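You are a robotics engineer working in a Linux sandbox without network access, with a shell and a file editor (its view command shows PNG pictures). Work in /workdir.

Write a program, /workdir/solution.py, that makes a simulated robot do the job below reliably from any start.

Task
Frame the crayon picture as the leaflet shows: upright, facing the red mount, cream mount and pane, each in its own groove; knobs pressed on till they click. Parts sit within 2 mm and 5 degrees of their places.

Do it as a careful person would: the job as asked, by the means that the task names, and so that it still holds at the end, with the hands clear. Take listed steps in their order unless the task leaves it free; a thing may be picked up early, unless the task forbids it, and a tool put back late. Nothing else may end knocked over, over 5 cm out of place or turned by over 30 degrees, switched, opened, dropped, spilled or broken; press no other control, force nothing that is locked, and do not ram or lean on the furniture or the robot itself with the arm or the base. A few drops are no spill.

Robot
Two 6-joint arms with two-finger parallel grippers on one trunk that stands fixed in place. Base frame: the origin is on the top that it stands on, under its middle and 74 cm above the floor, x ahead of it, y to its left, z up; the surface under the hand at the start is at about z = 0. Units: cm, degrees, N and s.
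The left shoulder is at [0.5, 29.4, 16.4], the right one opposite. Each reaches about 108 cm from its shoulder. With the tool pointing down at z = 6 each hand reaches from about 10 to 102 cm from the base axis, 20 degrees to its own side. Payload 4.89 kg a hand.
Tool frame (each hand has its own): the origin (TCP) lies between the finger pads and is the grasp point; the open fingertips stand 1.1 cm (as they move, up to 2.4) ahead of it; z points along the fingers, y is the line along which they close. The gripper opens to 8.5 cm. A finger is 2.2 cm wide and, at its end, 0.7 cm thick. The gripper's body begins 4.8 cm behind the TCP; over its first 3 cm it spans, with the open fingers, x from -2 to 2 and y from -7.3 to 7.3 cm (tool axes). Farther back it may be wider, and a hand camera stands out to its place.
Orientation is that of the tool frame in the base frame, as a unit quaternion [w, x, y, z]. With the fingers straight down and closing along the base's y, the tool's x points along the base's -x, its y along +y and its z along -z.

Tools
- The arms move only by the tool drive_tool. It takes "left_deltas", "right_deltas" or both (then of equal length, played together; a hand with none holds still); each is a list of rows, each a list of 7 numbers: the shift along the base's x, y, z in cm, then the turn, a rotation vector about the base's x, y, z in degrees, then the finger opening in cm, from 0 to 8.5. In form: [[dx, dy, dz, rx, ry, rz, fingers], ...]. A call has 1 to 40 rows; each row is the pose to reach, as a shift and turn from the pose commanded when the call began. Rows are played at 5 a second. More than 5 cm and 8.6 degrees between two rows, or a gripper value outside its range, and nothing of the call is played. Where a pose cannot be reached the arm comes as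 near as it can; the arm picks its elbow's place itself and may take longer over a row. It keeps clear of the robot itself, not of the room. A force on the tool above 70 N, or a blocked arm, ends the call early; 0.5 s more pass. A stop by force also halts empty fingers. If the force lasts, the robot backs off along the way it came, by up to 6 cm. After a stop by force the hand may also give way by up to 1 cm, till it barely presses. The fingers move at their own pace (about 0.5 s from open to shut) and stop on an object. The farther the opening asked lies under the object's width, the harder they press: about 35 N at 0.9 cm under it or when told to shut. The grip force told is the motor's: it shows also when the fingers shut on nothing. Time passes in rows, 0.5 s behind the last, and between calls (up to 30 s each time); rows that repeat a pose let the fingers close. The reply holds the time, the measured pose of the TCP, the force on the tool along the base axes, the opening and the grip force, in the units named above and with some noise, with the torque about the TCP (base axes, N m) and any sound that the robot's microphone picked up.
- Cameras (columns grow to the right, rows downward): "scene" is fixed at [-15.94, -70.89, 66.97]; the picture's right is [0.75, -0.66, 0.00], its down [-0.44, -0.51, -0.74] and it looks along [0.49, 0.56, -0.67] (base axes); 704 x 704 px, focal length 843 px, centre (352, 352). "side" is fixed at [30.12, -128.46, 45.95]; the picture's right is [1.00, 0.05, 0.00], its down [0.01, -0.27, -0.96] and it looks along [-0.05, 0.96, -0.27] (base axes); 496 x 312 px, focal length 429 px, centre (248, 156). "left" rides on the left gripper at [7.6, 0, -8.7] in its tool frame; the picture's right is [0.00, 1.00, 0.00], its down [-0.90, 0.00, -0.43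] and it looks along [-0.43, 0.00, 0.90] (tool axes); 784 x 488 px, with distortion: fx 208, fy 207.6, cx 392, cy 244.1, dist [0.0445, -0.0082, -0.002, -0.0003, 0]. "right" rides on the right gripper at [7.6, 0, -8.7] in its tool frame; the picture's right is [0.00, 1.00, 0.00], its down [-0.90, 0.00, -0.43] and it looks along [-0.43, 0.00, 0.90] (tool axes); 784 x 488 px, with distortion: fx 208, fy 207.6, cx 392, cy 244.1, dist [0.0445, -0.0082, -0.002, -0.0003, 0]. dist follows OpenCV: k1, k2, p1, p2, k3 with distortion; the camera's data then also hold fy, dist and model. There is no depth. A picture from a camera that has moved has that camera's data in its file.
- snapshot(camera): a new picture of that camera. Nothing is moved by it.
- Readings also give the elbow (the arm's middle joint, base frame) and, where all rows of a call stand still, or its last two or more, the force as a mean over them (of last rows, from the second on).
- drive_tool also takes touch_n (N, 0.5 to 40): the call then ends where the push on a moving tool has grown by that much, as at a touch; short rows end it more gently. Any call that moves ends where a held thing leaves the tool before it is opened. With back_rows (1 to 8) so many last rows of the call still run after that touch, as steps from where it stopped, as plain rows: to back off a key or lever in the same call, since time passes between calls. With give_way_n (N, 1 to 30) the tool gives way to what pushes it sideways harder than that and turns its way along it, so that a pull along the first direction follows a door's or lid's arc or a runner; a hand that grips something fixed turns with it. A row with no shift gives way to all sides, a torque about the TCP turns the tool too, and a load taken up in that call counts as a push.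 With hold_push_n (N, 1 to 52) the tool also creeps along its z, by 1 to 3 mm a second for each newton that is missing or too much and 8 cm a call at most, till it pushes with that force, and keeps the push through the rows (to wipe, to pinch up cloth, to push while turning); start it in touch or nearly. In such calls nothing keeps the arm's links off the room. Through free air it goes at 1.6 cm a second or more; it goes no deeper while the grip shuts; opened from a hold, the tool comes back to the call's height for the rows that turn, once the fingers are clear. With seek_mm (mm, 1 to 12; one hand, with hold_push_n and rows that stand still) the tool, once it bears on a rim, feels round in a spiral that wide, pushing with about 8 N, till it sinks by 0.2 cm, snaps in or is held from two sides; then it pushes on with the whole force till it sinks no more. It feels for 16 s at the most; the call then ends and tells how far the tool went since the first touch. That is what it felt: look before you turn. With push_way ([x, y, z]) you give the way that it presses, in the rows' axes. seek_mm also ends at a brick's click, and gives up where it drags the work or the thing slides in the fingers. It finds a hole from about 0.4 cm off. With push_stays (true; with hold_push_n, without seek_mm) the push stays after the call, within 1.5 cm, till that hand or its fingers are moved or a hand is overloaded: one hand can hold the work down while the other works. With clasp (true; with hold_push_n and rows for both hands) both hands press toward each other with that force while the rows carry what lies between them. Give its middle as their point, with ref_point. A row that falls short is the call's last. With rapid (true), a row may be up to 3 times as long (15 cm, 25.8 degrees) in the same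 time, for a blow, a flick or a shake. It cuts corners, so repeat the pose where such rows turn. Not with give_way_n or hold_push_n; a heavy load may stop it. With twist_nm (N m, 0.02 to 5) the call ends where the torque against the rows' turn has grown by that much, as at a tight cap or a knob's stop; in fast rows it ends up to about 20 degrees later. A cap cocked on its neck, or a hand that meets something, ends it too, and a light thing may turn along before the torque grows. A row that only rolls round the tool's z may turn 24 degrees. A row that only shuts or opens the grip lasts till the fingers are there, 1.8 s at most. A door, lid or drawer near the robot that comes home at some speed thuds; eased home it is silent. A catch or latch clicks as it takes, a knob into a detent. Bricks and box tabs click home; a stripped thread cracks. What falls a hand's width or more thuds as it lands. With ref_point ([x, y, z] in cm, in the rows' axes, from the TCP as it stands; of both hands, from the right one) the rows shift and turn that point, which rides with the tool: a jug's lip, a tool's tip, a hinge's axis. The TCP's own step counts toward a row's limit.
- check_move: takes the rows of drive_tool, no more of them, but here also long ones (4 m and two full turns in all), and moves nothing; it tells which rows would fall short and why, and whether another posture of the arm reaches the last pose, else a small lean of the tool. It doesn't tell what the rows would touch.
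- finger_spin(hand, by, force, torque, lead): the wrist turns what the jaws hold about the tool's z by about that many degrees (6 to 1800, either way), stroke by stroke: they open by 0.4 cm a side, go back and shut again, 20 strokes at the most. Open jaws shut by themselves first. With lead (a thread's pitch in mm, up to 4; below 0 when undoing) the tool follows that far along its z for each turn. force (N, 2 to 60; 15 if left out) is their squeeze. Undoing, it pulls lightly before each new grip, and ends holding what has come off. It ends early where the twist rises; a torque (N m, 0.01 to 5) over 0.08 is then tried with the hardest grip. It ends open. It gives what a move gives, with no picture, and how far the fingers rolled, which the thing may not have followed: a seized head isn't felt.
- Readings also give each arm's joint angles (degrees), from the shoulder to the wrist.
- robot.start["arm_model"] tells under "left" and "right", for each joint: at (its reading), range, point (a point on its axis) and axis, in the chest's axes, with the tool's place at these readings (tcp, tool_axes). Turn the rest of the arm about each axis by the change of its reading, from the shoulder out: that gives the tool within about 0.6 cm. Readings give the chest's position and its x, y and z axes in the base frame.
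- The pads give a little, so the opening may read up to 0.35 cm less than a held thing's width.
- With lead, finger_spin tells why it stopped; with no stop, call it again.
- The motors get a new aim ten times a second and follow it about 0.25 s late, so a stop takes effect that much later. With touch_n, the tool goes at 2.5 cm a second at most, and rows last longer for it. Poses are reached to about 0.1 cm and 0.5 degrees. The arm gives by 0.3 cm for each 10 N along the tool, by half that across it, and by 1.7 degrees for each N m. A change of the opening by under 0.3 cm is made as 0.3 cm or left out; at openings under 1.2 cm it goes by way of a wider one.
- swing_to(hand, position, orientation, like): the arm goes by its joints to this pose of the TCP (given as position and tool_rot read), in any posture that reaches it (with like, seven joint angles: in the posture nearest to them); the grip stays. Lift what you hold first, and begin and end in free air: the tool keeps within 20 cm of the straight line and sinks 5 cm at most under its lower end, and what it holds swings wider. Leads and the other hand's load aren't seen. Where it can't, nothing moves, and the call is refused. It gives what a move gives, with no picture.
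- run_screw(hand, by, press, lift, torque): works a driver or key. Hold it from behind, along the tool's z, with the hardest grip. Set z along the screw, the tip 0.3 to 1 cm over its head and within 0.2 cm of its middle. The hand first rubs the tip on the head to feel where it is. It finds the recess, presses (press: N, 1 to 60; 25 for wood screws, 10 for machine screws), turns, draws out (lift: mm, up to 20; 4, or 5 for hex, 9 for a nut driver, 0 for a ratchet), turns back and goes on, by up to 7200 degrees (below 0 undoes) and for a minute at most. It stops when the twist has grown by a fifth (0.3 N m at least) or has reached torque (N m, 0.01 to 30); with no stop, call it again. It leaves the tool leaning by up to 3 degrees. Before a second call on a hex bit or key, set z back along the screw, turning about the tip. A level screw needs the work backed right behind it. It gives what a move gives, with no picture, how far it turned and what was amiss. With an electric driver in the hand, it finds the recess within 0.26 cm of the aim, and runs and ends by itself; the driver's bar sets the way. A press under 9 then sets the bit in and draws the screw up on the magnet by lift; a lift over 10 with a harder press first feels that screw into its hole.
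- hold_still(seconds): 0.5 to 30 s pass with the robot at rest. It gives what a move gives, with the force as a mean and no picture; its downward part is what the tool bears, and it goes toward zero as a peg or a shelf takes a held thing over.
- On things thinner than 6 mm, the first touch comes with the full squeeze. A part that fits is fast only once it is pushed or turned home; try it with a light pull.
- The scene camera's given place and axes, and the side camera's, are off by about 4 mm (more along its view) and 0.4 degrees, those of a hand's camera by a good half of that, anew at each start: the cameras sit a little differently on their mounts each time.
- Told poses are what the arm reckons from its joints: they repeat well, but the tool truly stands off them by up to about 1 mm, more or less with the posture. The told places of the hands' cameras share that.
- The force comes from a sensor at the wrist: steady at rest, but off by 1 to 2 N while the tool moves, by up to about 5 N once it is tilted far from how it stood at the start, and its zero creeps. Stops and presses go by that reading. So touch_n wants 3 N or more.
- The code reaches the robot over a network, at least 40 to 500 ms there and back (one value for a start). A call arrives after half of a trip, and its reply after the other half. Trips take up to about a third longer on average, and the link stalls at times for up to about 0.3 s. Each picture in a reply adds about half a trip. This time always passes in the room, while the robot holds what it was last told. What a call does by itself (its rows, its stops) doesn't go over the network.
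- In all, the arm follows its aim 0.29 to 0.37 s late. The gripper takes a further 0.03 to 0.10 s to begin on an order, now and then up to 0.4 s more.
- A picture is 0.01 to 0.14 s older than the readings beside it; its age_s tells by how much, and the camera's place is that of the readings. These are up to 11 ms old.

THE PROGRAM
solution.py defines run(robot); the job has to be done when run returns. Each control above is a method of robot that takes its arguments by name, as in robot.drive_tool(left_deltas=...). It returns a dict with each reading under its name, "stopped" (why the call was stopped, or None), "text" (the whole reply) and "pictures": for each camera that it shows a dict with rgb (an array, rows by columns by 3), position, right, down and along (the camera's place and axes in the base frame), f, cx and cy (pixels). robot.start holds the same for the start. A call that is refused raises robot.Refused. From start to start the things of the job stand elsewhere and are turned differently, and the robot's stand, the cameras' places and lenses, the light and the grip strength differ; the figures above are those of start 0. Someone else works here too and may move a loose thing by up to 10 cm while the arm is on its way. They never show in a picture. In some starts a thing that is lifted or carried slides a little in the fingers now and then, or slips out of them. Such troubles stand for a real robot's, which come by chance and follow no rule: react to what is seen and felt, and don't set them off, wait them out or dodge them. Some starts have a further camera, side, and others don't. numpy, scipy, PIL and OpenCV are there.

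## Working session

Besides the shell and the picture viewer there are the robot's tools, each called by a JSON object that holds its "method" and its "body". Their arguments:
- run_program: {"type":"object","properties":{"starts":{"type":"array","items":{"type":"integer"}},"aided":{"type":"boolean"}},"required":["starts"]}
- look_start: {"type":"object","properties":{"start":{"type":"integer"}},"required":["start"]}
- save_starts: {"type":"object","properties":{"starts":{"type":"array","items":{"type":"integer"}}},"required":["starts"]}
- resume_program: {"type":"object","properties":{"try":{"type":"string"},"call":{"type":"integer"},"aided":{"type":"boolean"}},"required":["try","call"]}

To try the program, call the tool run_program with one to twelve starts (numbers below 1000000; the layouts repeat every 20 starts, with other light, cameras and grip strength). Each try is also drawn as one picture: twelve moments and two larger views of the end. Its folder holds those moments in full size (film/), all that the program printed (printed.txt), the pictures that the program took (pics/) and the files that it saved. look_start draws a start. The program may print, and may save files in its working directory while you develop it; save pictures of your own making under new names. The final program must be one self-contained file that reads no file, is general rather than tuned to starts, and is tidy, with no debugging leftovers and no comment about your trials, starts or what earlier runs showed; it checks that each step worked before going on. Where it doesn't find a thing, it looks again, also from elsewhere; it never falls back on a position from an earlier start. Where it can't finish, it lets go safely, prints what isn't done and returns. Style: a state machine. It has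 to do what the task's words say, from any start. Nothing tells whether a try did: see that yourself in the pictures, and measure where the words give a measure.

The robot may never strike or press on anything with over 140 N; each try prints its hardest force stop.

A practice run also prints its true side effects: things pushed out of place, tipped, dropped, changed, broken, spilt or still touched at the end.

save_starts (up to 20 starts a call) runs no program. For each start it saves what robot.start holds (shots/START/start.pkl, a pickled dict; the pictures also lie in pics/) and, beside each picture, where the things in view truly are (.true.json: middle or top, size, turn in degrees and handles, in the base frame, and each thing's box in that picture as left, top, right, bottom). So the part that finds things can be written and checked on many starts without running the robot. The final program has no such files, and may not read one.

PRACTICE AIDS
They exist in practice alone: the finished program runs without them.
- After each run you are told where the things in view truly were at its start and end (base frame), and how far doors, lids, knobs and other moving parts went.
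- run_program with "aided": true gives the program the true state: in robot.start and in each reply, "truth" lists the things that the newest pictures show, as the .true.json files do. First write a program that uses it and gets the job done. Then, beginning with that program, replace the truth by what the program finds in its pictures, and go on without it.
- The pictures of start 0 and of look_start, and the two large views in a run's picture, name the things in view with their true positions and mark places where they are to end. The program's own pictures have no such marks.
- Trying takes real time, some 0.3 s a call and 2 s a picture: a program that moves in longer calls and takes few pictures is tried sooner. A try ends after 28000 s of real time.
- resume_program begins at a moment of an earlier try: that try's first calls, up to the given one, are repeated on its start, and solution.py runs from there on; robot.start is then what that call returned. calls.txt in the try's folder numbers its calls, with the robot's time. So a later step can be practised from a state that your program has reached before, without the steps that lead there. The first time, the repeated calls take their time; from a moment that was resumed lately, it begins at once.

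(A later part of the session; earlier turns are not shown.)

```bash
cd /workdir && python3 -c "
import json,pickle,glob
for i in range(20):
    s=pickle.load(open(f'shots/{i}/start.pkl','rb'))
    T={}
    for f in sorted(glob.glob(f'shots/{i}/pics/*.true.json')):
        for t in json.load(open(f))['things']:
            T[(t['name'],tuple(t['centre']))]=t
    print('==',i,list(s['pictures']),s['left_position'],s['right_position'],s['chest position'], s['pictures']['scene']['position'], s['pictures']['left']['f'], s['pictures']['left']['rgb'].shape)
    for k,t in sorted(T.items()):
        print('   ',t['name'],t['centre'],t['size'],t['yaw'],t['tilt'],t['foot_top_z'], {a:b for a,b in t.items() if a not in ('name','centre','size','yaw','tilt','foot_top_z','box')})
"
```

```text
== 0 ['scene', 'right', 'left', 'side'] [55.8, 5.69, 32.49] [33.66, -33.5, 29.89] [0.01, 0.0, 16.41] [-15.94 -70.89  66.97] 208.0 (488, 784, 3)
    acrylic pane [29.4, 19.0, 6.6] [17.1, 0.2, 12.1] -98.0 2 [0.6, 12.7] {}
    brass frame knob [23.1, -36.3, 2.7] [2.2, 2.2, 1.7] -84.0 0 [1.8, 3.5] {}
    brass frame knob [23.9, -43.8, 2.7] [2.2, 2.2, 1.7] -84.0 0 [1.8, 3.5] {}
    cream window mount [17.1, 20.6, 6.6] [17.1, 0.2, 12.1] -98.0 3 [0.6, 12.7] {}
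    frame parts board [29.2, -36.7, 1.6] [25.0, 30.0, 3.2] -84.0 0 [0.0, 3.2] {}
    frame top rail [28.3, -28.7, 3.3] [21.2, 3.6, 1.4] 6.0 0 [2.6, 4.0] {}
    grooved frame post [35.1, -35.0, 8.8] [2.0, 3.6, 16.4] -84.0 0 [0.6, 17.0] {}
    grooved frame post [35.9, -42.5, 8.8] [2.0, 3.6, 16.4] -84.0 0 [0.6, 17.0] {}
    mounted crayon picture [23.2, 19.8, 6.7] [17.1, 0.2, 12.1] -98.0 2 [0.6, 12.7] {}
    picture frame leaflet [57.1, -6.3, 13.3] [42.0, 19.3, 26.5] -89.0 0 [0.0, 26.5] {}
    red window mount [35.6, 18.1, 6.6] [17.1, 0.2, 12.1] -98.0 3 [0.6, 12.7] {}
    sheet board [27.3, 19.2, 0.9] [25.0, 30.0, 1.8] -98.0 0 [0.0, 1.8] {}
    slate frame foot [29.9, -5.3, 1.3] [25.0, 11.0, 2.6] -180.0 0 [0.0, 2.6] {}
== 1 ['scene', 'right', 'left', 'side'] [56.62, 21.49, 34.99] [50.94, -23.52, 31.81] [-0.01, 0.01, 16.39] [  6.87 -89.19 104.56] 208.0 (488, 784, 3)
    acrylic pane [36.2, 29.7, 6.6] [17.1, 0.2, 12.1] -81.0 2 [0.6, 12.7] {}
    brass frame knob [28.2, -39.8, 2.7] [2.2, 2.2, 1.7] -95.0 0 [1.8, 3.5] {}
    brass frame knob [28.9, -32.3, 2.7] [2.2, 2.2, 1.7] -95.0 0 [1.8, 3.5] {}
    cream window mount [24.0, 27.8, 6.6] [17.1, 0.2, 12.1] -81.0 3 [0.6, 12.7] {}
    frame parts board [34.8, -33.8, 1.6] [25.0, 30.0, 3.2] -95.0 0 [0.0, 3.2] {}
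    frame top rail [35.4, -25.9, 3.3] [21.2, 3.6, 1.4] -5.0 0 [2.6, 4.0] {}
    grooved frame post [40.2, -40.8, 8.8] [2.0, 3.6, 16.4] -95.0 0 [0.6, 17.0] {}
    grooved frame post [40.8, -33.3, 8.8] [2.0, 3.6, 16.4] -95.0 0 [0.6, 17.0] {}
    mounted crayon picture [30.1, 28.8, 6.7] [17.1, 0.2, 12.1] -81.0 2 [0.6, 12.7] {}
    picture frame leaflet [62.6, 1.7, 13.3] [42.0, 19.3, 26.5] -91.0 0 [0.0, 26.5] {}
    red window mount [42.4, 30.7, 6.6] [17.1, 0.2, 12.1] -81.0 3 [0.6, 12.7] {}
    sheet board [34.1, 29.4, 0.9] [25.0, 30.0, 1.8] -81.0 0 [0.0, 1.8] {}
    slate frame foot [31.3, 2.1, 1.3] [25.0, 11.0, 2.6] -24.0 0 [0.0, 2.6] {}
== 2 ['scene', 'right', 'left', 'side'] [51.79, 47.56, 24.99] [55.8, -5.87, 33.81] [-0.0, 0.02, 16.39] [ 50.59 -90.17  86.01] 208.0 (488, 784, 3)
    acrylic pane [34.6, 41.6, 6.6] [17.1, 0.2, 12.1] -103.0 2 [0.6, 12.7] {}
    brass frame knob [27.4, -26.9, 2.7] [2.2, 2.2, 1.7] -93.0 0 [1.8, 3.5] {}
    brass frame knob [27.8, -19.4, 2.7] [2.2, 2.2, 1.7] -93.0 0 [1.8, 3.5] {}
    cream window mount [22.6, 44.3, 6.6] [17.1, 0.2, 12.1] -103.0 3 [0.6, 12.7] {}
    frame parts board [33.7, -20.7, 1.6] [25.0, 30.0, 3.2] -93.0 0 [0.0, 3.2] {}
    frame top rail [34.1, -12.7, 3.3] [21.2, 3.6, 1.4] -3.0 0 [2.6, 4.0] {}
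    grooved frame post [39.4, -27.4, 8.8] [2.0, 3.6, 16.4] -93.0 0 [0.6, 17.0] {}
    grooved frame post [39.8, -20.0, 8.8] [2.0, 3.6, 16.4] -93.0 0 [0.6, 17.0] {}
    mounted crayon picture [28.6, 42.9, 6.7] [17.1, 0.2, 12.1] -103.0 2 [0.6, 12.7] {}
    picture frame leaflet [61.7, 6.4, 13.3] [42.0, 19.3, 26.5] -90.0 0 [0.0, 26.5] {}
    red window mount [40.7, 40.2, 6.6] [17.1, 0.2, 12.1] -103.0 3 [0.6, 12.7] {}
    sheet board [32.5, 42.0, 0.9] [25.0, 30.0, 1.8] -103.0 0 [0.0, 1.8] {}
    slate frame foot [28.4, 11.1, 1.3] [25.0, 11.0, 2.6] 99.0 0 [0.0, 2.6] {}
== 3 ['scene', 'right', 'left', 'side'] [54.64, 12.84, 26.59] [49.49, -26.45, 35.3] [-0.01, -0.01, 16.4] [ 18.08 -76.77  74.54] 208.0 (488, 784, 3)
    acrylic pane [34.2, 31.0, 6.6] [17.1, 0.2, 12.1] -109.0 2 [0.6, 12.7] {}
    brass frame knob [28.8, -39.2, 2.7] [2.2, 2.2, 1.7] -82.0 0 [1.8, 3.5] {}
    brass frame knob [29.8, -46.6, 2.7] [2.2, 2.2, 1.7] -82.0 0 [1.8, 3.5] {}
    cream window mount [22.6, 35.1, 6.6] [17.1, 0.2, 12.1] -109.0 3 [0.6, 12.7] {}
    frame parts board [34.9, -39.4, 1.6] [25.0, 30.0, 3.2] -82.0 0 [0.0, 3.2] {}
    frame top rail [33.8, -31.5, 3.3] [21.2, 3.6, 1.4] 8.0 0 [2.6, 4.0] {}
    grooved frame post [40.7, -37.6, 8.8] [2.0, 3.6, 16.4] -82.0 0 [0.6, 17.0] {}
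    grooved frame post [41.7, -45.0, 8.8] [2.0, 3.6, 16.4] -82.0 0 [0.6, 17.0] {}
    mounted crayon picture [28.4, 33.1, 6.7] [17.1, 0.2, 12.1] -109.0 2 [0.6, 12.7] {}
    picture frame leaflet [62.5, -2.5, 13.3] [42.0, 19.3, 26.5] -90.0 0 [0.0, 26.5] {}
    red window mount [40.2, 29.0, 6.6] [17.1, 0.2, 12.1] -109.0 3 [0.6, 12.7] {}
    sheet board [32.3, 31.7, 0.9] [25.0, 30.0, 1.8] -109.0 0 [0.0, 1.8] {}
    slate frame foot [34.8, 0.0, 1.3] [25.0, 11.0, 2.6] -92.0 0 [0.0, 2.6] {}
== 4 ['scene', 'right', 'left', 'side'] [48.24, 28.7, 31.83] [55.72, -6.93, 24.81] [0.0, 0.01, 16.4] [-45.88 -55.91 104.92] 208.0 (488, 784, 3)
    acrylic pane [35.2, 43.7, 6.6] [17.1, 0.2, 12.1] -77.0 2 [0.6, 12.7] {}
    brass frame knob [30.9, -30.3, 2.7] [2.2, 2.2, 1.7] -81.0 0 [1.8, 3.5] {}
    brass frame knob [32.1, -37.8, 2.7] [2.2, 2.2, 1.7] -81.0 0 [1.8, 3.5] {}
    cream window mount [23.1, 41.0, 6.6] [17.1, 0.2, 12.1] -77.0 3 [0.6, 12.7] {}
    frame parts board [37.0, -30.4, 1.6] [25.0, 30.0, 3.2] -81.0 0 [0.0, 3.2] {}
    frame top rail [35.8, -22.5, 3.3] [21.2, 3.6, 1.4] 9.0 0 [2.6, 4.0] {}
    grooved frame post [42.8, -28.5, 8.8] [2.0, 3.6, 16.4] -81.0 0 [0.6, 17.0] {}
    grooved frame post [43.9, -35.9, 8.8] [2.0, 3.6, 16.4] -81.0 0 [0.6, 17.0] {}
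    mounted crayon picture [29.1, 42.3, 6.7] [17.1, 0.2, 12.1] -77.0 2 [0.6, 12.7] {}
    picture frame leaflet [62.5, 7.4, 13.3] [42.0, 19.3, 26.5] -92.0 0 [0.0, 26.5] {}
    red window mount [41.3, 45.0, 6.6] [17.1, 0.2, 12.1] -77.0 3 [0.6, 12.7] {}
    sheet board [33.1, 43.2, 0.9] [25.0, 30.0, 1.8] -77.0 0 [0.0, 1.8] {}
    slate frame foot [30.7, 11.5, 1.3] [25.0, 11.0, 2.6] 87.0 0 [0.0, 2.6] {}
== 5 ['scene', 'right', 'left', 'side'] [53.58, 16.77, 28.01] [52.41, -20.16, 28.0] [-0.0, -0.01, 16.38] [  3.73 -72.29  68.66] 208.0 (488, 784, 3)
    acrylic pane [36.7, 33.0, 6.6] [17.1, 0.2, 12.1] -98.0 2 [0.6, 12.7] {}
    brass frame knob [27.6, -39.3, 2.7] [2.2, 2.2, 1.7] -96.0 0 [1.8, 3.5] {}
    brass frame knob [28.4, -31.8, 2.7] [2.2, 2.2, 1.7] -96.0 0 [1.8, 3.5] {}
    cream window mount [24.5, 34.7, 6.6] [17.1, 0.2, 12.1] -98.0 3 [0.6, 12.7] {}
    frame parts board [34.3, -33.4, 1.6] [25.0, 30.0, 3.2] -96.0 0 [0.0, 3.2] {}
    frame top rail [35.1, -25.5, 3.3] [21.2, 3.6, 1.4] -6.0 0 [2.6, 4.0] {}
    grooved frame post [39.6, -40.5, 8.8] [2.0, 3.6, 16.4] -96.0 0 [0.6, 17.0] {}
    grooved frame post [40.4, -33.1, 8.8] [2.0, 3.6, 16.4] -96.0 0 [0.6, 17.0] {}
    mounted crayon picture [30.6, 33.8, 6.7] [17.1, 0.2, 12.1] -98.0 2 [0.6, 12.7] {}
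    picture frame leaflet [62.5, -2.5, 13.3] [42.0, 19.3, 26.5] -90.0 0 [0.0, 26.5] {}
    red window mount [42.9, 32.1, 6.6] [17.1, 0.2, 12.1] -98.0 3 [0.6, 12.7] {}
    sheet board [34.6, 33.3, 0.9] [25.0, 30.0, 1.8] -98.0 0 [0.0, 1.8] {}
    slate frame foot [27.4, -3.4, 1.3] [25.0, 11.0, 2.6] -99.0 0 [0.0, 2.6] {}
== 6 ['scene', 'right', 'left', 'side'] [62.05, 23.43, 30.37] [52.8, -18.77, 32.36] [0.01, 0.01, 16.41] [ 21.69 -56.87  92.28] 208.0 (488, 784, 3)
    acrylic pane [34.8, 39.9, 6.6] [17.1, 0.2, 12.1] -74.0 2 [0.6, 12.7] {}
    brass frame knob [31.1, -41.3, 2.7] [2.2, 2.2, 1.7] -95.0 0 [1.8, 3.5] {}
    brass frame knob [31.8, -33.9, 2.7] [2.2, 2.2, 1.7] -95.0 0 [1.8, 3.5] {}
    cream window mount [22.9, 36.5, 6.6] [17.1, 0.2, 12.1] -74.0 3 [0.6, 12.7] {}
    frame parts board [37.7, -35.4, 1.6] [25.0, 30.0, 3.2] -95.0 0 [0.0, 3.2] {}
    frame top rail [38.4, -27.5, 3.3] [21.2, 3.6, 1.4] -5.0 0 [2.6, 4.0] {}
    grooved frame post [43.1, -42.5, 8.8] [2.0, 3.6, 16.4] -95.0 0 [0.6, 17.0] {}
    grooved frame post [43.7, -35.0, 8.8] [2.0, 3.6, 16.4] -95.0 0 [0.6, 17.0] {}
    mounted crayon picture [28.8, 38.2, 6.7] [17.1, 0.2, 12.1] -74.0 2 [0.6, 12.7] {}
    picture frame leaflet [62.0, 1.5, 13.3] [42.0, 19.3, 26.5] -90.0 0 [0.0, 26.5] {}
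    red window mount [40.8, 41.7, 6.6] [17.1, 0.2, 12.1] -74.0 3 [0.6, 12.7] {}
    sheet board [32.8, 39.3, 0.9] [25.0, 30.0, 1.8] -74.0 0 [0.0, 1.8] {}
    slate frame foot [39.2, 4.6, 1.3] [25.0, 11.0, 2.6] -68.0 0 [0.0, 2.6] {}
== 7 ['scene', 'right', 'left', 'side'] [51.84, 30.08, 25.58] [53.42, -17.06, 29.54] [0.01, 0.01, 16.4] [-66.86 107.5  116.22] 208.0 (488, 784, 3)
    acrylic pane [33.3, 40.4, 6.6] [17.1, 0.2, 12.1] -80.0 2 [0.6, 12.7] {}
    brass frame knob [27.7, -33.3, 2.7] [2.2, 2.2, 1.7] -96.0 0 [1.8, 3.5] {}
    brass frame knob [28.5, -25.8, 2.7] [2.2, 2.2, 1.7] -96.0 0 [1.8, 3.5] {}
    cream window mount [21.2, 38.2, 6.6] [17.1, 0.2, 12.1] -80.0 3 [0.6, 12.7] {}
    frame parts board [34.4, -27.4, 1.6] [25.0, 30.0, 3.2] -96.0 0 [0.0, 3.2] {}
    frame top rail [35.2, -19.5, 3.3] [21.2, 3.6, 1.4] -6.0 0 [2.6, 4.0] {}
    grooved frame post [39.7, -34.5, 8.8] [2.0, 3.6, 16.4] -96.0 0 [0.6, 17.0] {}
    grooved frame post [40.4, -27.0, 8.8] [2.0, 3.6, 16.4] -96.0 0 [0.6, 17.0] {}
    mounted crayon picture [27.2, 39.3, 6.7] [17.1, 0.2, 12.1] -80.0 2 [0.6, 12.7] {}
    picture frame leaflet [60.8, 9.7, 13.3] [42.0, 19.3, 26.5] -92.0 0 [0.0, 26.5] {}
    red window mount [39.4, 41.6, 6.6] [17.1, 0.2, 12.1] -80.0 3 [0.6, 12.7] {}
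    sheet board [31.2, 40.0, 0.9] [25.0, 30.0, 1.8] -80.0 0 [0.0, 1.8] {}
    slate frame foot [35.4, 6.1, 1.3] [25.0, 11.0, 2.6] -45.0 0 [0.0, 2.6] {}
== 8 ['scene', 'right', 'left', 'side'] [49.69, 34.68, 31.09] [60.29, -6.22, 28.04] [-0.0, -0.0, 16.38] [ 41.24 -51.81  87.73] 208.0 (488, 784, 3)
    acrylic pane [31.5, 37.8, 6.6] [17.1, 0.2, 12.1] -95.0 2 [0.6, 12.7] {}
    brass frame knob [22.6, -23.5, 2.7] [2.2, 2.2, 1.7] -85.0 0 [1.8, 3.5] {}
    brass frame knob [23.3, -31.0, 2.7] [2.2, 2.2, 1.7] -85.0 0 [1.8, 3.5] {}
    cream window mount [19.2, 38.7, 6.6] [17.1, 0.2, 12.1] -95.0 3 [0.6, 12.7] {}
    frame top rail [27.9, -16.0, 3.3] [21.2, 3.6, 1.4] 5.0 0 [2.6, 4.0] {}
    grooved frame post [34.5, -22.3, 8.8] [2.0, 3.6, 16.4] -85.0 0 [0.6, 17.0] {}
    grooved frame post [35.2, -29.8, 8.8] [2.0, 3.6, 16.4] -85.0 0 [0.6, 17.0] {}
    mounted crayon picture [25.3, 38.3, 6.7] [17.1, 0.2, 12.1] -95.0 2 [0.6, 12.7] {}
    picture frame leaflet [57.5, -5.2, 13.3] [42.0, 19.3, 26.5] -91.0 0 [0.0, 26.5] {}
    red window mount [37.8, 37.3, 6.6] [17.1, 0.2, 12.1] -95.0 3 [0.6, 12.7] {}
    sheet board [29.4, 37.9, 0.9] [25.0, 30.0, 1.8] -95.0 0 [0.0, 1.8] {}
    slate frame foot [31.2, 6.7, 1.3] [25.0, 11.0, 2.6] 45.0 0 [0.0, 2.6] {}
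== 9 ['scene', 'right', 'left', 'side'] [38.8, -1.98, 34.36] [40.47, -86.69, 35.05] [-0.0, -0.01, 16.4] [  53.41 -113.01   78.24] 208.0 (488, 784, 3)
    acrylic pane [34.6, 17.8, 6.6] [17.1, 0.2, 12.1] -98.0 2 [0.6, 12.7] {}
    brass frame knob [29.4, -51.2, 2.7] [2.2, 2.2, 1.7] -92.0 0 [1.8, 3.5] {}
    brass frame knob [29.6, -43.7, 2.7] [2.2, 2.2, 1.7] -92.0 0 [1.8, 3.5] {}
    cream window mount [22.4, 19.5, 6.6] [17.1, 0.2, 12.1] -98.0 3 [0.6, 12.7] {}
    frame top rail [35.9, -37.0, 3.3] [21.2, 3.6, 1.4] -2.0 0 [2.6, 4.0] {}
    grooved frame post [41.4, -51.6, 8.8] [2.0, 3.6, 16.4] -92.0 0 [0.6, 17.0] {}
    grooved frame post [41.6, -44.2, 8.8] [2.0, 3.6, 16.4] -92.0 0 [0.6, 17.0] {}
    mounted crayon picture [28.5, 18.6, 6.7] [17.1, 0.2, 12.1] -98.0 2 [0.6, 12.7] {}
    picture frame leaflet [61.8, -4.9, 13.3] [42.0, 19.3, 26.5] -88.0 0 [0.0, 26.5] {}
    red window mount [40.8, 17.0, 6.6] [17.1, 0.2, 12.1] -98.0 3 [0.6, 12.7] {}
    sheet board [32.5, 18.1, 0.9] [25.0, 30.0, 1.8] -98.0 0 [0.0, 1.8] {}
    slate frame foot [32.3, -8.7, 1.3] [25.0, 11.0, 2.6] -174.0 0 [0.0, 2.6] {}
== 10 ['scene', 'right', 'left', 'side'] [52.32, 20.29, 28.33] [58.54, -37.51, 30.44] [-0.01, -0.01, 16.4] [ -8.27  68.24 121.06] 208.0 (488, 784, 3)
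    acrylic pane [35.9, 29.5, 6.6] [17.1, 0.2, 12.1] -94.0 2 [0.6, 12.7] {}
    brass frame knob [27.1, -39.2, 2.7] [2.2, 2.2, 1.7] -90.0 0 [1.8, 3.5] {}
    brass frame knob [27.1, -31.7, 2.7] [2.2, 2.2, 1.7] -90.0 0 [1.8, 3.5] {}
    cream window mount [23.6, 30.3, 6.6] [17.1, 0.2, 12.1] -94.0 3 [0.6, 12.7] {}
    frame parts board [33.1, -32.8, 1.6] [25.0, 30.0, 3.2] -90.0 0 [0.0, 3.2] {}
    frame top rail [33.2, -24.8, 3.3] [21.2, 3.6, 1.4] 0.0 0 [2.6, 4.0] {}
    grooved frame post [39.1, -39.3, 8.8] [2.0, 3.6, 16.4] -90.0 0 [0.6, 17.0] {}
    grooved frame post [39.1, -31.8, 8.8] [2.0, 3.6, 16.4] -90.0 0 [0.6, 17.0] {}
    mounted crayon picture [29.7, 29.9, 6.7] [17.1, 0.2, 12.1] -94.0 2 [0.6, 12.7] {}
    picture frame leaflet [61.7, -8.2, 13.3] [42.0, 19.3, 26.5] -94.0 0 [0.0, 26.5] {}
    red window mount [42.1, 29.0, 6.6] [17.1, 0.2, 12.1] -94.0 3 [0.6, 12.7] {}
    sheet board [33.8, 29.6, 0.9] [25.0, 30.0, 1.8] -94.0 0 [0.0, 1.8] {}
    slate frame foot [33.1, -2.3, 1.3] [25.0, 11.0, 2.6] 146.0 0 [0.0, 2.6] {}
== 11 ['scene', 'right', 'left', 'side'] [55.15, 10.31, 30.08] [56.91, -38.42, 26.51] [-0.01, -0.01, 16.4] [25.89 74.74 70.85] 208.0 (488, 784, 3)
    acrylic pane [34.5, 32.3, 6.6] [17.1, 0.2, 12.1] -76.0 2 [0.6, 12.7] {}
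    brass frame knob [28.0, -37.3, 2.7] [2.2, 2.2, 1.7] -87.0 0 [1.8, 3.5] {}
    brass frame knob [28.4, -44.8, 2.7] [2.2, 2.2, 1.7] -87.0 0 [1.8, 3.5] {}
    cream window mount [22.6, 29.2, 6.6] [17.1, 0.2, 12.1] -76.0 3 [0.6, 12.7] {}
    frame parts board [34.0, -37.9, 1.6] [25.0, 30.0, 3.2] -87.0 0 [0.0, 3.2] {}
    frame top rail [33.6, -29.9, 3.3] [21.2, 3.6, 1.4] 3.0 0 [2.6, 4.0] {}
    grooved frame post [40.0, -36.6, 8.8] [2.0, 3.6, 16.4] -87.0 0 [0.6, 17.0] {}
    grooved frame post [40.4, -44.0, 8.8] [2.0, 3.6, 16.4] -87.0 0 [0.6, 17.0] {}
    mounted crayon picture [28.5, 30.8, 6.7] [17.1, 0.2, 12.1] -76.0 2 [0.6, 12.7] {}
    picture frame leaflet [61.6, -1.0, 13.3] [42.0, 19.3, 26.5] -89.0 0 [0.0, 26.5] {}
    red window mount [40.6, 33.8, 6.6] [17.1, 0.2, 12.1] -76.0 3 [0.6, 12.7] {}
    sheet board [32.5, 31.8, 0.9] [25.0, 30.0, 1.8] -76.0 0 [0.0, 1.8] {}
    slate frame foot [32.1, -8.2, 1.3] [25.0, 11.0, 2.6] -20.0 0 [0.0, 2.6] {}
== 12 ['scene', 'right', 'left', 'side'] [59.25, 36.49, 34.32] [60.88, -15.04, 25.35] [-0.0, 0.01, 16.38] [ 42.63 -67.8  122.73] 208.0 (488, 784, 3)
    acrylic pane [34.4, 40.2, 6.6] [17.1, 0.2, 12.1] -90.0 2 [0.6, 12.7] {}
    brass frame knob [32.5, -29.5, 2.7] [2.2, 2.2, 1.7] -86.0 0 [1.8, 3.5] {}
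    brass frame knob [32.9, -37.0, 2.7] [2.2, 2.2, 1.7] -86.0 0 [1.8, 3.5] {}
    cream window mount [22.1, 40.3, 6.6] [17.1, 0.2, 12.1] -90.0 3 [0.6, 12.7] {}
    frame parts board [38.5, -30.1, 1.6] [25.0, 30.0, 3.2] -86.0 0 [0.0, 3.2] {}
    frame top rail [38.0, -22.1, 3.3] [21.2, 3.6, 1.4] 4.0 0 [2.6, 4.0] {}
    grooved frame post [44.4, -28.7, 8.8] [2.0, 3.6, 16.4] -86.0 0 [0.6, 17.0] {}
    grooved frame post [44.9, -36.2, 8.8] [2.0, 3.6, 16.4] -86.0 0 [0.6, 17.0] {}
    mounted crayon picture [28.2, 40.3, 6.7] [17.1, 0.2, 12.1] -90.0 2 [0.6, 12.7] {}
    picture frame leaflet [61.4, 9.0, 13.3] [42.0, 19.3, 26.5] -88.0 0 [0.0, 26.5] {}
    red window mount [40.7, 40.2, 6.6] [17.1, 0.2, 12.1] -90.0 3 [0.6, 12.7] {}
    sheet board [32.3, 40.2, 0.9] [25.0, 30.0, 1.8] -90.0 0 [0.0, 1.8] {}
    slate frame foot [31.5, 8.0, 1.3] [25.0, 11.0, 2.6] 67.0 0 [0.0, 2.6] {}
== 13 ['scene', 'right', 'left', 'side'] [43.35, 77.41, 32.73] [56.02, -2.91, 24.71] [0.02, 0.0, 16.41] [ 28.11 -78.21 112.75] 208.0 (488, 784, 3)
    acrylic pane [38.2, 44.8, 6.6] [17.1, 0.2, 12.1] -86.0 2 [0.6, 12.7] {}
    brass frame knob [27.6, -22.9, 2.7] [2.2, 2.2, 1.7] -76.0 0 [1.8, 3.5] {}
    brass frame knob [29.4, -30.2, 2.7] [2.2, 2.2, 1.7] -76.0 0 [1.8, 3.5] {}
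    cream window mount [25.9, 43.9, 6.6] [17.1, 0.2, 12.1] -86.0 3 [0.6, 12.7] {}
    frame parts board [33.6, -22.4, 1.6] [25.0, 30.0, 3.2] -76.0 0 [0.0, 3.2] {}
    frame top rail [31.6, -14.6, 3.3] [21.2, 3.6, 1.4] 14.0 0 [2.6, 4.0] {}
    grooved frame post [39.2, -19.9, 8.8] [2.0, 3.6, 16.4] -76.0 0 [0.6, 17.0] {}
    grooved frame post [41.0, -27.2, 8.8] [2.0, 3.6, 16.4] -76.0 0 [0.6, 17.0] {}
    mounted crayon picture [32.0, 44.3, 6.7] [17.1, 0.2, 12.1] -86.0 2 [0.6, 12.7] {}
    picture frame leaflet [62.5, 7.5, 13.3] [42.0, 19.3, 26.5] -90.0 0 [0.0, 26.5] {}
    red window mount [44.5, 45.2, 6.6] [17.1, 0.2, 12.1] -86.0 3 [0.6, 12.7] {}
    slate frame foot [39.4, 10.5, 1.3] [25.0, 11.0, 2.6] 102.0 0 [0.0, 2.6] {}
== 14 ['scene', 'right', 'left', 'side'] [61.98, 36.21, 25.71] [54.15, -14.71, 35.21] [-0.0, -0.0, 16.4] [ 15.79 -75.61 123.49] 208.0 (488, 784, 3)
    acrylic pane [31.1, 38.2, 6.6] [17.1, 0.2, 12.1] -90.0 2 [0.6, 12.7] {}
    brass frame knob [26.5, -35.1, 2.7] [2.2, 2.2, 1.7] -86.0 0 [1.8, 3.5] {}
    brass frame knob [27.0, -42.6, 2.7] [2.2, 2.2, 1.7] -86.0 0 [1.8, 3.5] {}
    cream window mount [18.8, 38.1, 6.6] [17.1, 0.2, 12.1] -90.0 3 [0.6, 12.7] {}
    frame top rail [31.9, -27.7, 3.3] [21.2, 3.6, 1.4] 4.0 0 [2.6, 4.0] {}
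    grooved frame post [38.4, -34.2, 8.8] [2.0, 3.6, 16.4] -86.0 0 [0.6, 17.0] {}
    grooved frame post [39.0, -41.7, 8.8] [2.0, 3.6, 16.4] -86.0 0 [0.6, 17.0] {}
    mounted crayon picture [24.9, 38.1, 6.7] [17.1, 0.2, 12.1] -90.0 2 [0.6, 12.7] {}
    picture frame leaflet [57.1, 5.6, 13.3] [42.0, 19.3, 26.5] -88.0 0 [0.0, 26.5] {}
    red window mount [37.4, 38.2, 6.6] [17.1, 0.2, 12.1] -90.0 3 [0.6, 12.7] {}
    sheet board [29.0, 38.2, 0.9] [25.0, 30.0, 1.8] -90.0 0 [0.0, 1.8] {}
    slate frame foot [30.1, 5.1, 1.3] [25.0, 11.0, 2.6] -81.0 0 [0.0, 2.6] {}
== 15 ['scene', 'right', 'left', 'side'] [61.05, 22.03, 30.12] [54.24, -24.87, 29.46] [0.0, 0.0, 16.41] [  1.62 -73.91  69.97] 208.0 (488, 784, 3)
    acrylic pane [30.4, 32.5, 6.6] [17.1, 0.2, 12.1] -93.0 2 [0.6, 12.7] {}
    brass frame knob [23.1, -39.1, 2.7] [2.2, 2.2, 1.7] -95.0 0 [1.8, 3.5] {}
    brass frame knob [23.8, -31.6, 2.7] [2.2, 2.2, 1.7] -95.0 0 [1.8, 3.5] {}
    cream window mount [18.1, 33.0, 6.6] [17.1, 0.2, 12.1] -93.0 3 [0.6, 12.7] {}
    frame parts board [29.6, -33.2, 1.6] [25.0, 30.0, 3.2] -95.0 0 [0.0, 3.2] {}
    frame top rail [30.4, -25.2, 3.3] [21.2, 3.6, 1.4] -5.0 0 [2.6, 4.0] {}
    grooved frame post [35.0, -40.2, 8.8] [2.0, 3.6, 16.4] -95.0 0 [0.6, 17.0] {}
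    grooved frame post [35.7, -32.7, 8.8] [2.0, 3.6, 16.4] -95.0 0 [0.6, 17.0] {}
    mounted crayon picture [24.2, 32.7, 6.7] [17.1, 0.2, 12.1] -93.0 2 [0.6, 12.7] {}
    picture frame leaflet [57.5, -2.5, 13.3] [42.0, 19.3, 26.5] -90.0 0 [0.0, 26.5] {}
    red window mount [36.6, 32.2, 6.6] [17.1, 0.2, 12.1] -93.0 3 [0.6, 12.7] {}
    slate frame foot [29.7, -2.5, 1.3] [25.0, 11.0, 2.6] 40.0 0 [0.0, 2.6] {}
== 16 ['scene', 'right', 'left', 'side'] [50.85, 23.78, 28.99] [63.04, -14.25, 26.51] [0.0, -0.01, 16.38] [ 50.22 -71.84 112.13] 208.0 (488, 784, 3)
    acrylic pane [34.9, 29.1, 6.6] [17.1, 0.2, 12.1] -107.0 2 [0.6, 12.7] {}
    brass frame knob [28.1, -27.3, 2.7] [2.2, 2.2, 1.7] -90.0 0 [1.8, 3.5] {}
    brass frame knob [28.1, -19.8, 2.7] [2.2, 2.2, 1.7] -90.0 0 [1.8, 3.5] {}
    cream window mount [23.1, 32.6, 6.6] [17.1, 0.2, 12.1] -107.0 3 [0.6, 12.7] {}
    frame parts board [34.1, -20.7, 1.6] [25.0, 30.0, 3.2] -90.0 0 [0.0, 3.2] {}
    frame top rail [34.0, -12.7, 3.3] [21.2, 3.6, 1.4] 0.0 0 [2.6, 4.0] {}
    grooved frame post [40.1, -27.2, 8.8] [2.0, 3.6, 16.4] -90.0 0 [0.6, 17.0] {}
    grooved frame post [40.1, -19.7, 8.8] [2.0, 3.6, 16.4] -90.0 0 [0.6, 17.0] {}
    mounted crayon picture [29.0, 30.9, 6.7] [17.1, 0.2, 12.1] -107.0 2 [0.6, 12.7] {}
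    picture frame leaflet [62.8, 1.1, 13.3] [42.0, 19.3, 26.5] -90.0 0 [0.0, 26.5] {}
    red window mount [40.9, 27.3, 6.6] [17.1, 0.2, 12.1] -107.0 3 [0.6, 12.7] {}
    sheet board [32.9, 29.7, 0.9] [25.0, 30.0, 1.8] -107.0 0 [0.0, 1.8] {}
    slate frame foot [29.3, 2.9, 1.3] [25.0, 11.0, 2.6] 8.0 0 [0.0, 2.6] {}
== 17 ['scene', 'right', 'left', 'side'] [55.99, 3.18, 35.31] [42.3, -42.16, 26.43] [0.02, -0.01, 16.4] [ 61.61 -99.59 107.73] 208.0 (488, 784, 3)
    acrylic pane [33.1, 20.5, 6.6] [17.1, 0.2, 12.1] -105.0 2 [0.6, 12.7] {}
    brass frame knob [28.0, -55.3, 2.7] [2.2, 2.2, 1.7] -99.0 0 [1.8, 3.5] {}
    brass frame knob [29.1, -47.9, 2.7] [2.2, 2.2, 1.7] -99.0 0 [1.8, 3.5] {}
    cream window mount [21.3, 23.8, 6.6] [17.1, 0.2, 12.1] -105.0 3 [0.6, 12.7] {}
    frame parts board [34.9, -49.8, 1.6] [25.0, 30.0, 3.2] -99.0 0 [0.0, 3.2] {}
    frame top rail [36.1, -41.9, 3.3] [21.2, 3.6, 1.4] -9.0 0 [2.6, 4.0] {}
    grooved frame post [39.8, -57.2, 8.8] [2.0, 3.6, 16.4] -99.0 0 [0.6, 17.0] {}
    grooved frame post [41.0, -49.8, 8.8] [2.0, 3.6, 16.4] -99.0 0 [0.6, 17.0] {}
    mounted crayon picture [27.2, 22.2, 6.7] [17.1, 0.2, 12.1] -105.0 2 [0.6, 12.7] {}
    picture frame leaflet [60.5, -11.4, 13.3] [42.0, 19.3, 26.5] -90.0 0 [0.0, 26.5] {}
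    red window mount [39.2, 18.9, 6.6] [17.1, 0.2, 12.1] -105.0 3 [0.6, 12.7] {}
    slate frame foot [40.4, -14.2, 1.3] [25.0, 11.0, 2.6] 74.0 0 [0.0, 2.6] {}
== 18 ['scene', 'right', 'left', 'side'] [52.65, 54.32, 29.71] [55.87, -5.32, 34.4] [0.01, 0.01, 16.38] [ 30.78 -65.    70.52] 208.0 (488, 784, 3)
    acrylic pane [37.3, 44.4, 6.6] [17.1, 0.2, 12.1] -88.0 2 [0.6, 12.7] {}
    brass frame knob [27.5, -25.4, 2.7] [2.2, 2.2, 1.7] -95.0 0 [1.8, 3.5] {}
    brass frame knob [28.1, -18.0, 2.7] [2.2, 2.2, 1.7] -95.0 0 [1.8, 3.5] {}
    cream window mount [24.9, 44.0, 6.6] [17.1, 0.2, 12.1] -88.0 3 [0.6, 12.7] {}
    frame parts board [34.0, -19.4, 1.6] [25.0, 30.0, 3.2] -95.0 0 [0.0, 3.2] {}
    frame top rail [34.6, -11.5, 3.3] [21.2, 3.6, 1.4] -5.0 0 [2.6, 4.0] {}
    grooved frame post [39.4, -26.4, 8.8] [2.0, 3.6, 16.4] -95.0 0 [0.6, 17.0] {}
    grooved frame post [40.0, -18.9, 8.8] [2.0, 3.6, 16.4] -95.0 0 [0.6, 17.0] {}
    mounted crayon picture [31.1, 44.2, 6.7] [17.1, 0.2, 12.1] -88.0 2 [0.6, 12.7] {}
    picture frame leaflet [63.1, 4.2, 13.3] [42.0, 19.3, 26.5] -91.0 0 [0.0, 26.5] {}
    red window mount [43.5, 44.6, 6.6] [17.1, 0.2, 12.1] -88.0 3 [0.6, 12.7] {}
    sheet board [35.2, 44.4, 0.9] [25.0, 30.0, 1.8] -88.0 0 [0.0, 1.8] {}
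    slate frame foot [27.2, 12.9, 1.3] [25.0, 11.0, 2.6] 3.0 0 [0.0, 2.6] {}
== 19 ['scene', 'right', 'left', 'side'] [54.34, 13.97, 30.47] [49.72, -33.96, 30.02] [-0.0, 0.01, 16.4] [ 10.03 -74.13  71.27] 208.0 (488, 784, 3)
    acrylic pane [36.6, 24.3, 6.6] [17.1, 0.2, 12.1] -97.0 2 [0.6, 12.7] {}
    brass frame knob [27.0, -36.3, 2.7] [2.2, 2.2, 1.7] -81.0 0 [1.8, 3.5] {}
    brass frame knob [28.2, -43.7, 2.7] [2.2, 2.2, 1.7] -81.0 0 [1.8, 3.5] {}
    cream window mount [24.3, 25.8, 6.6] [17.1, 0.2, 12.1] -97.0 3 [0.6, 12.7] {}
    frame parts board [33.1, -36.4, 1.6] [25.0, 30.0, 3.2] -81.0 0 [0.0, 3.2] {}
    frame top rail [31.9, -28.5, 3.3] [21.2, 3.6, 1.4] 9.0 0 [2.6, 4.0] {}
    grooved frame post [38.9, -34.5, 8.8] [2.0, 3.6, 16.4] -81.0 0 [0.6, 17.0] {}
    grooved frame post [40.0, -41.9, 8.8] [2.0, 3.6, 16.4] -81.0 0 [0.6, 17.0] {}
    mounted crayon picture [30.4, 25.1, 6.7] [17.1, 0.2, 12.1] -97.0 2 [0.6, 12.7] {}
    picture frame leaflet [63.2, -7.0, 13.3] [42.0, 19.3, 26.5] -91.0 0 [0.0, 26.5] {}
    red window mount [42.8, 23.6, 6.6] [17.1, 0.2, 12.1] -97.0 3 [0.6, 12.7] {}
    sheet board [34.5, 24.6, 0.9] [25.0, 30.0, 1.8] -97.0 0 [0.0, 1.8] {}
    slate frame foot [35.3, -10.4, 1.3] [25.0, 11.0, 2.6] 18.0 0 [0.0, 2.6] {}
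```

```bash
cd /workdir && mkdir -p tmp && python3 -c "
import cv2,numpy as np
ims=[cv2.resize(cv2.imread(f'shots/{i}/pics/000_scene.png'),(400,400),interpolation=cv2.INTER_AREA) for i in range(20)]
cv2.imwrite('tmp/scenes.png',np.vstack([np.hstack(ims[r*5:r*5+5]) for r in range(4)]))
"
```

```text
(no output)
```

View /workdir/tmp/scenes.png

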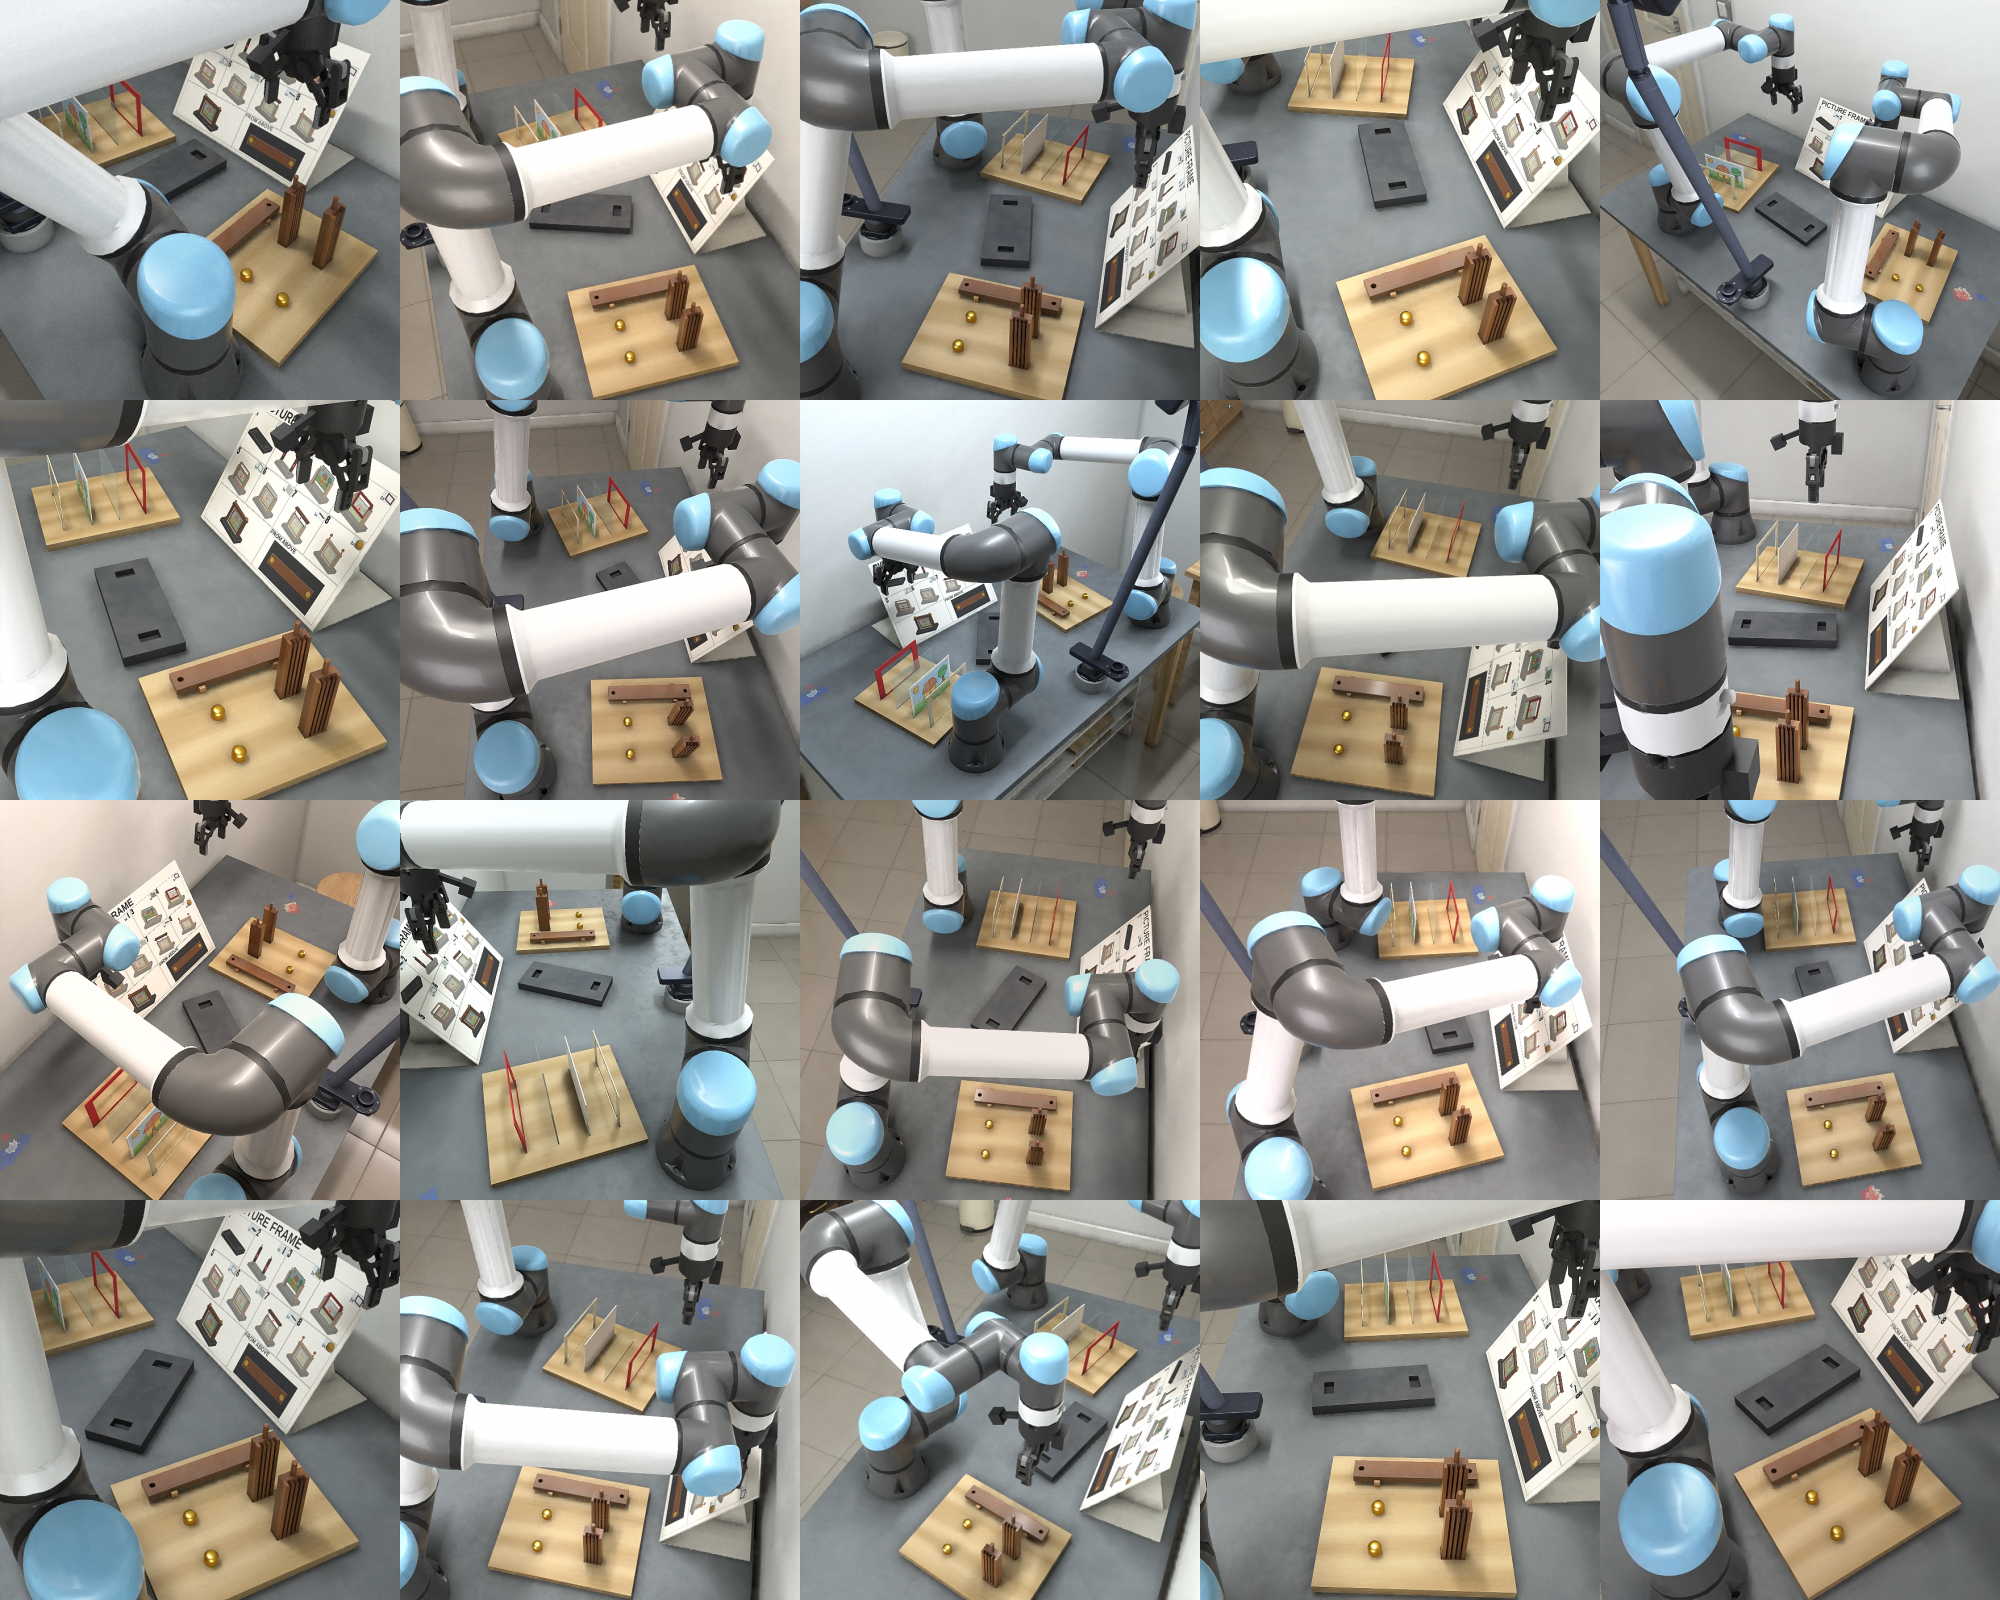

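```bash
cd /workdir && python3 -c "
import cv2,numpy as np
a=cv2.imread('shots/19/pics/000_scene.png')[0:420,330:704]
b=cv2.imread('shots/5/pics/000_scene.png')[0:420,330:704]
cv2.imwrite('tmp/a.png',cv2.resize(np.hstack([a,b]),None,fx=2.4,fy=2.4,interpolation=cv2.INTER_CUBIC))
"
cat > solution.py <<'EOF'
import numpy as np, cv2
from scipy.spatial.transform import Rotation as R

def quat2R(q): return R.from_quat([q[1],q[2],q[3],q[0]])
def tool(yaw, pitch=0, roll=0):
    return R.from_euler('z',yaw,degrees=True)*R.from_euler('y',pitch,degrees=True)*R.from_euler('x',roll,degrees=True)*R.from_quat([0,1,0,0])

class A:
    def __init__(s, robot):
        s.r=robot; s.last=robot.start
        s.p={h:np.array(robot.start[h+'_position'],float) for h in('left','right')}
        s.R={h:quat2R(robot.start[h+'_tool_rot']) for h in('left','right')}
    def move(s,h,p,Rt,g=8.5,**kw):
        d=np.array(p,float)-s.p[h]; rv=(Rt*s.R[h].inv()).as_rotvec(degrees=True)
        n=int(max(1,np.ceil(np.linalg.norm(d)/4),np.ceil(np.linalg.norm(rv)/8)))
        rows=[list(d*(i+1)/n)+list(rv*(i+1)/n)+[g] for i in range(n)]
        out=s.r.drive_tool(**{h+'_deltas':rows},**kw)
        s.p[h]=np.array(p,float); s.R[h]=Rt; s.last=out
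        print(h,p,out['stopped'],out[h+'_position'],out[h+'_tool_rot'],out[h+'_joint angles'],list(out.get('pictures',{})))
        return out

def run(robot):
    a=A(robot)
    o=a.move('right',[33,-33,36],tool(0))
    print(o['text'])
    o=robot.snapshot(camera='right'); print(o['text']); print(o.keys())
    a.move('left',[40,0,32],tool(0))
    # camera looks along tool z tilted 25 deg toward -x tool
    a.move('left',[45,-5,28],tool(0,-20)); robot.snapshot(camera='left')
    a.move('left',[47,4,27],tool(0,-20)); robot.snapshot(camera='left')
    a.move('left',[47,-15,27],tool(0,-20)); robot.snapshot(camera='left')
    a.move('left',[45,-15,17],tool(0,-20)); robot.snapshot(camera='left')
    a.move('left',[45,3,17],tool(0,-20)); robot.snapshot(camera='left')
    a.move('left',[30,-5,20],tool(0)); robot.snapshot(camera='left')
    a.move('left',[30,-5,10],tool(0)); robot.snapshot(camera='left')
    a.move('left',[40,-5,6],tool(0)); robot.snapshot(camera='left')
    a.move('left',[30,-5,25],tool(0))
    a.move('left',[26,19,25],tool(0)); robot.snapshot(camera='left')
    a.move('left',[29,19,17],tool(-8)); robot.snapshot(camera='left')
    a.move('left',[29,35,30],tool(-8))
    a.move('right',[30,-37,24],tool(6)); robot.snapshot(camera='right')
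    a.move('right',[35.1,-35,21],tool(6)); robot.snapshot(camera='right')
    a.move('right',[39,-35,21],tool(6)); robot.snapshot(camera='right')
    a.move('right',[35.1,-35,22],tool(96)); robot.snapshot(camera='right')
    a.move('right',[23.1,-36.3,22],tool(96)); robot.snapshot(camera='right')
    a.move('right',[23.1,-36.3,7],tool(96)); robot.snapshot(camera='right')
    a.move('right',[23.1,-36.3,25],tool(96))
    robot.snapshot(camera='scene')
EOF
```

```text
(no output)
```

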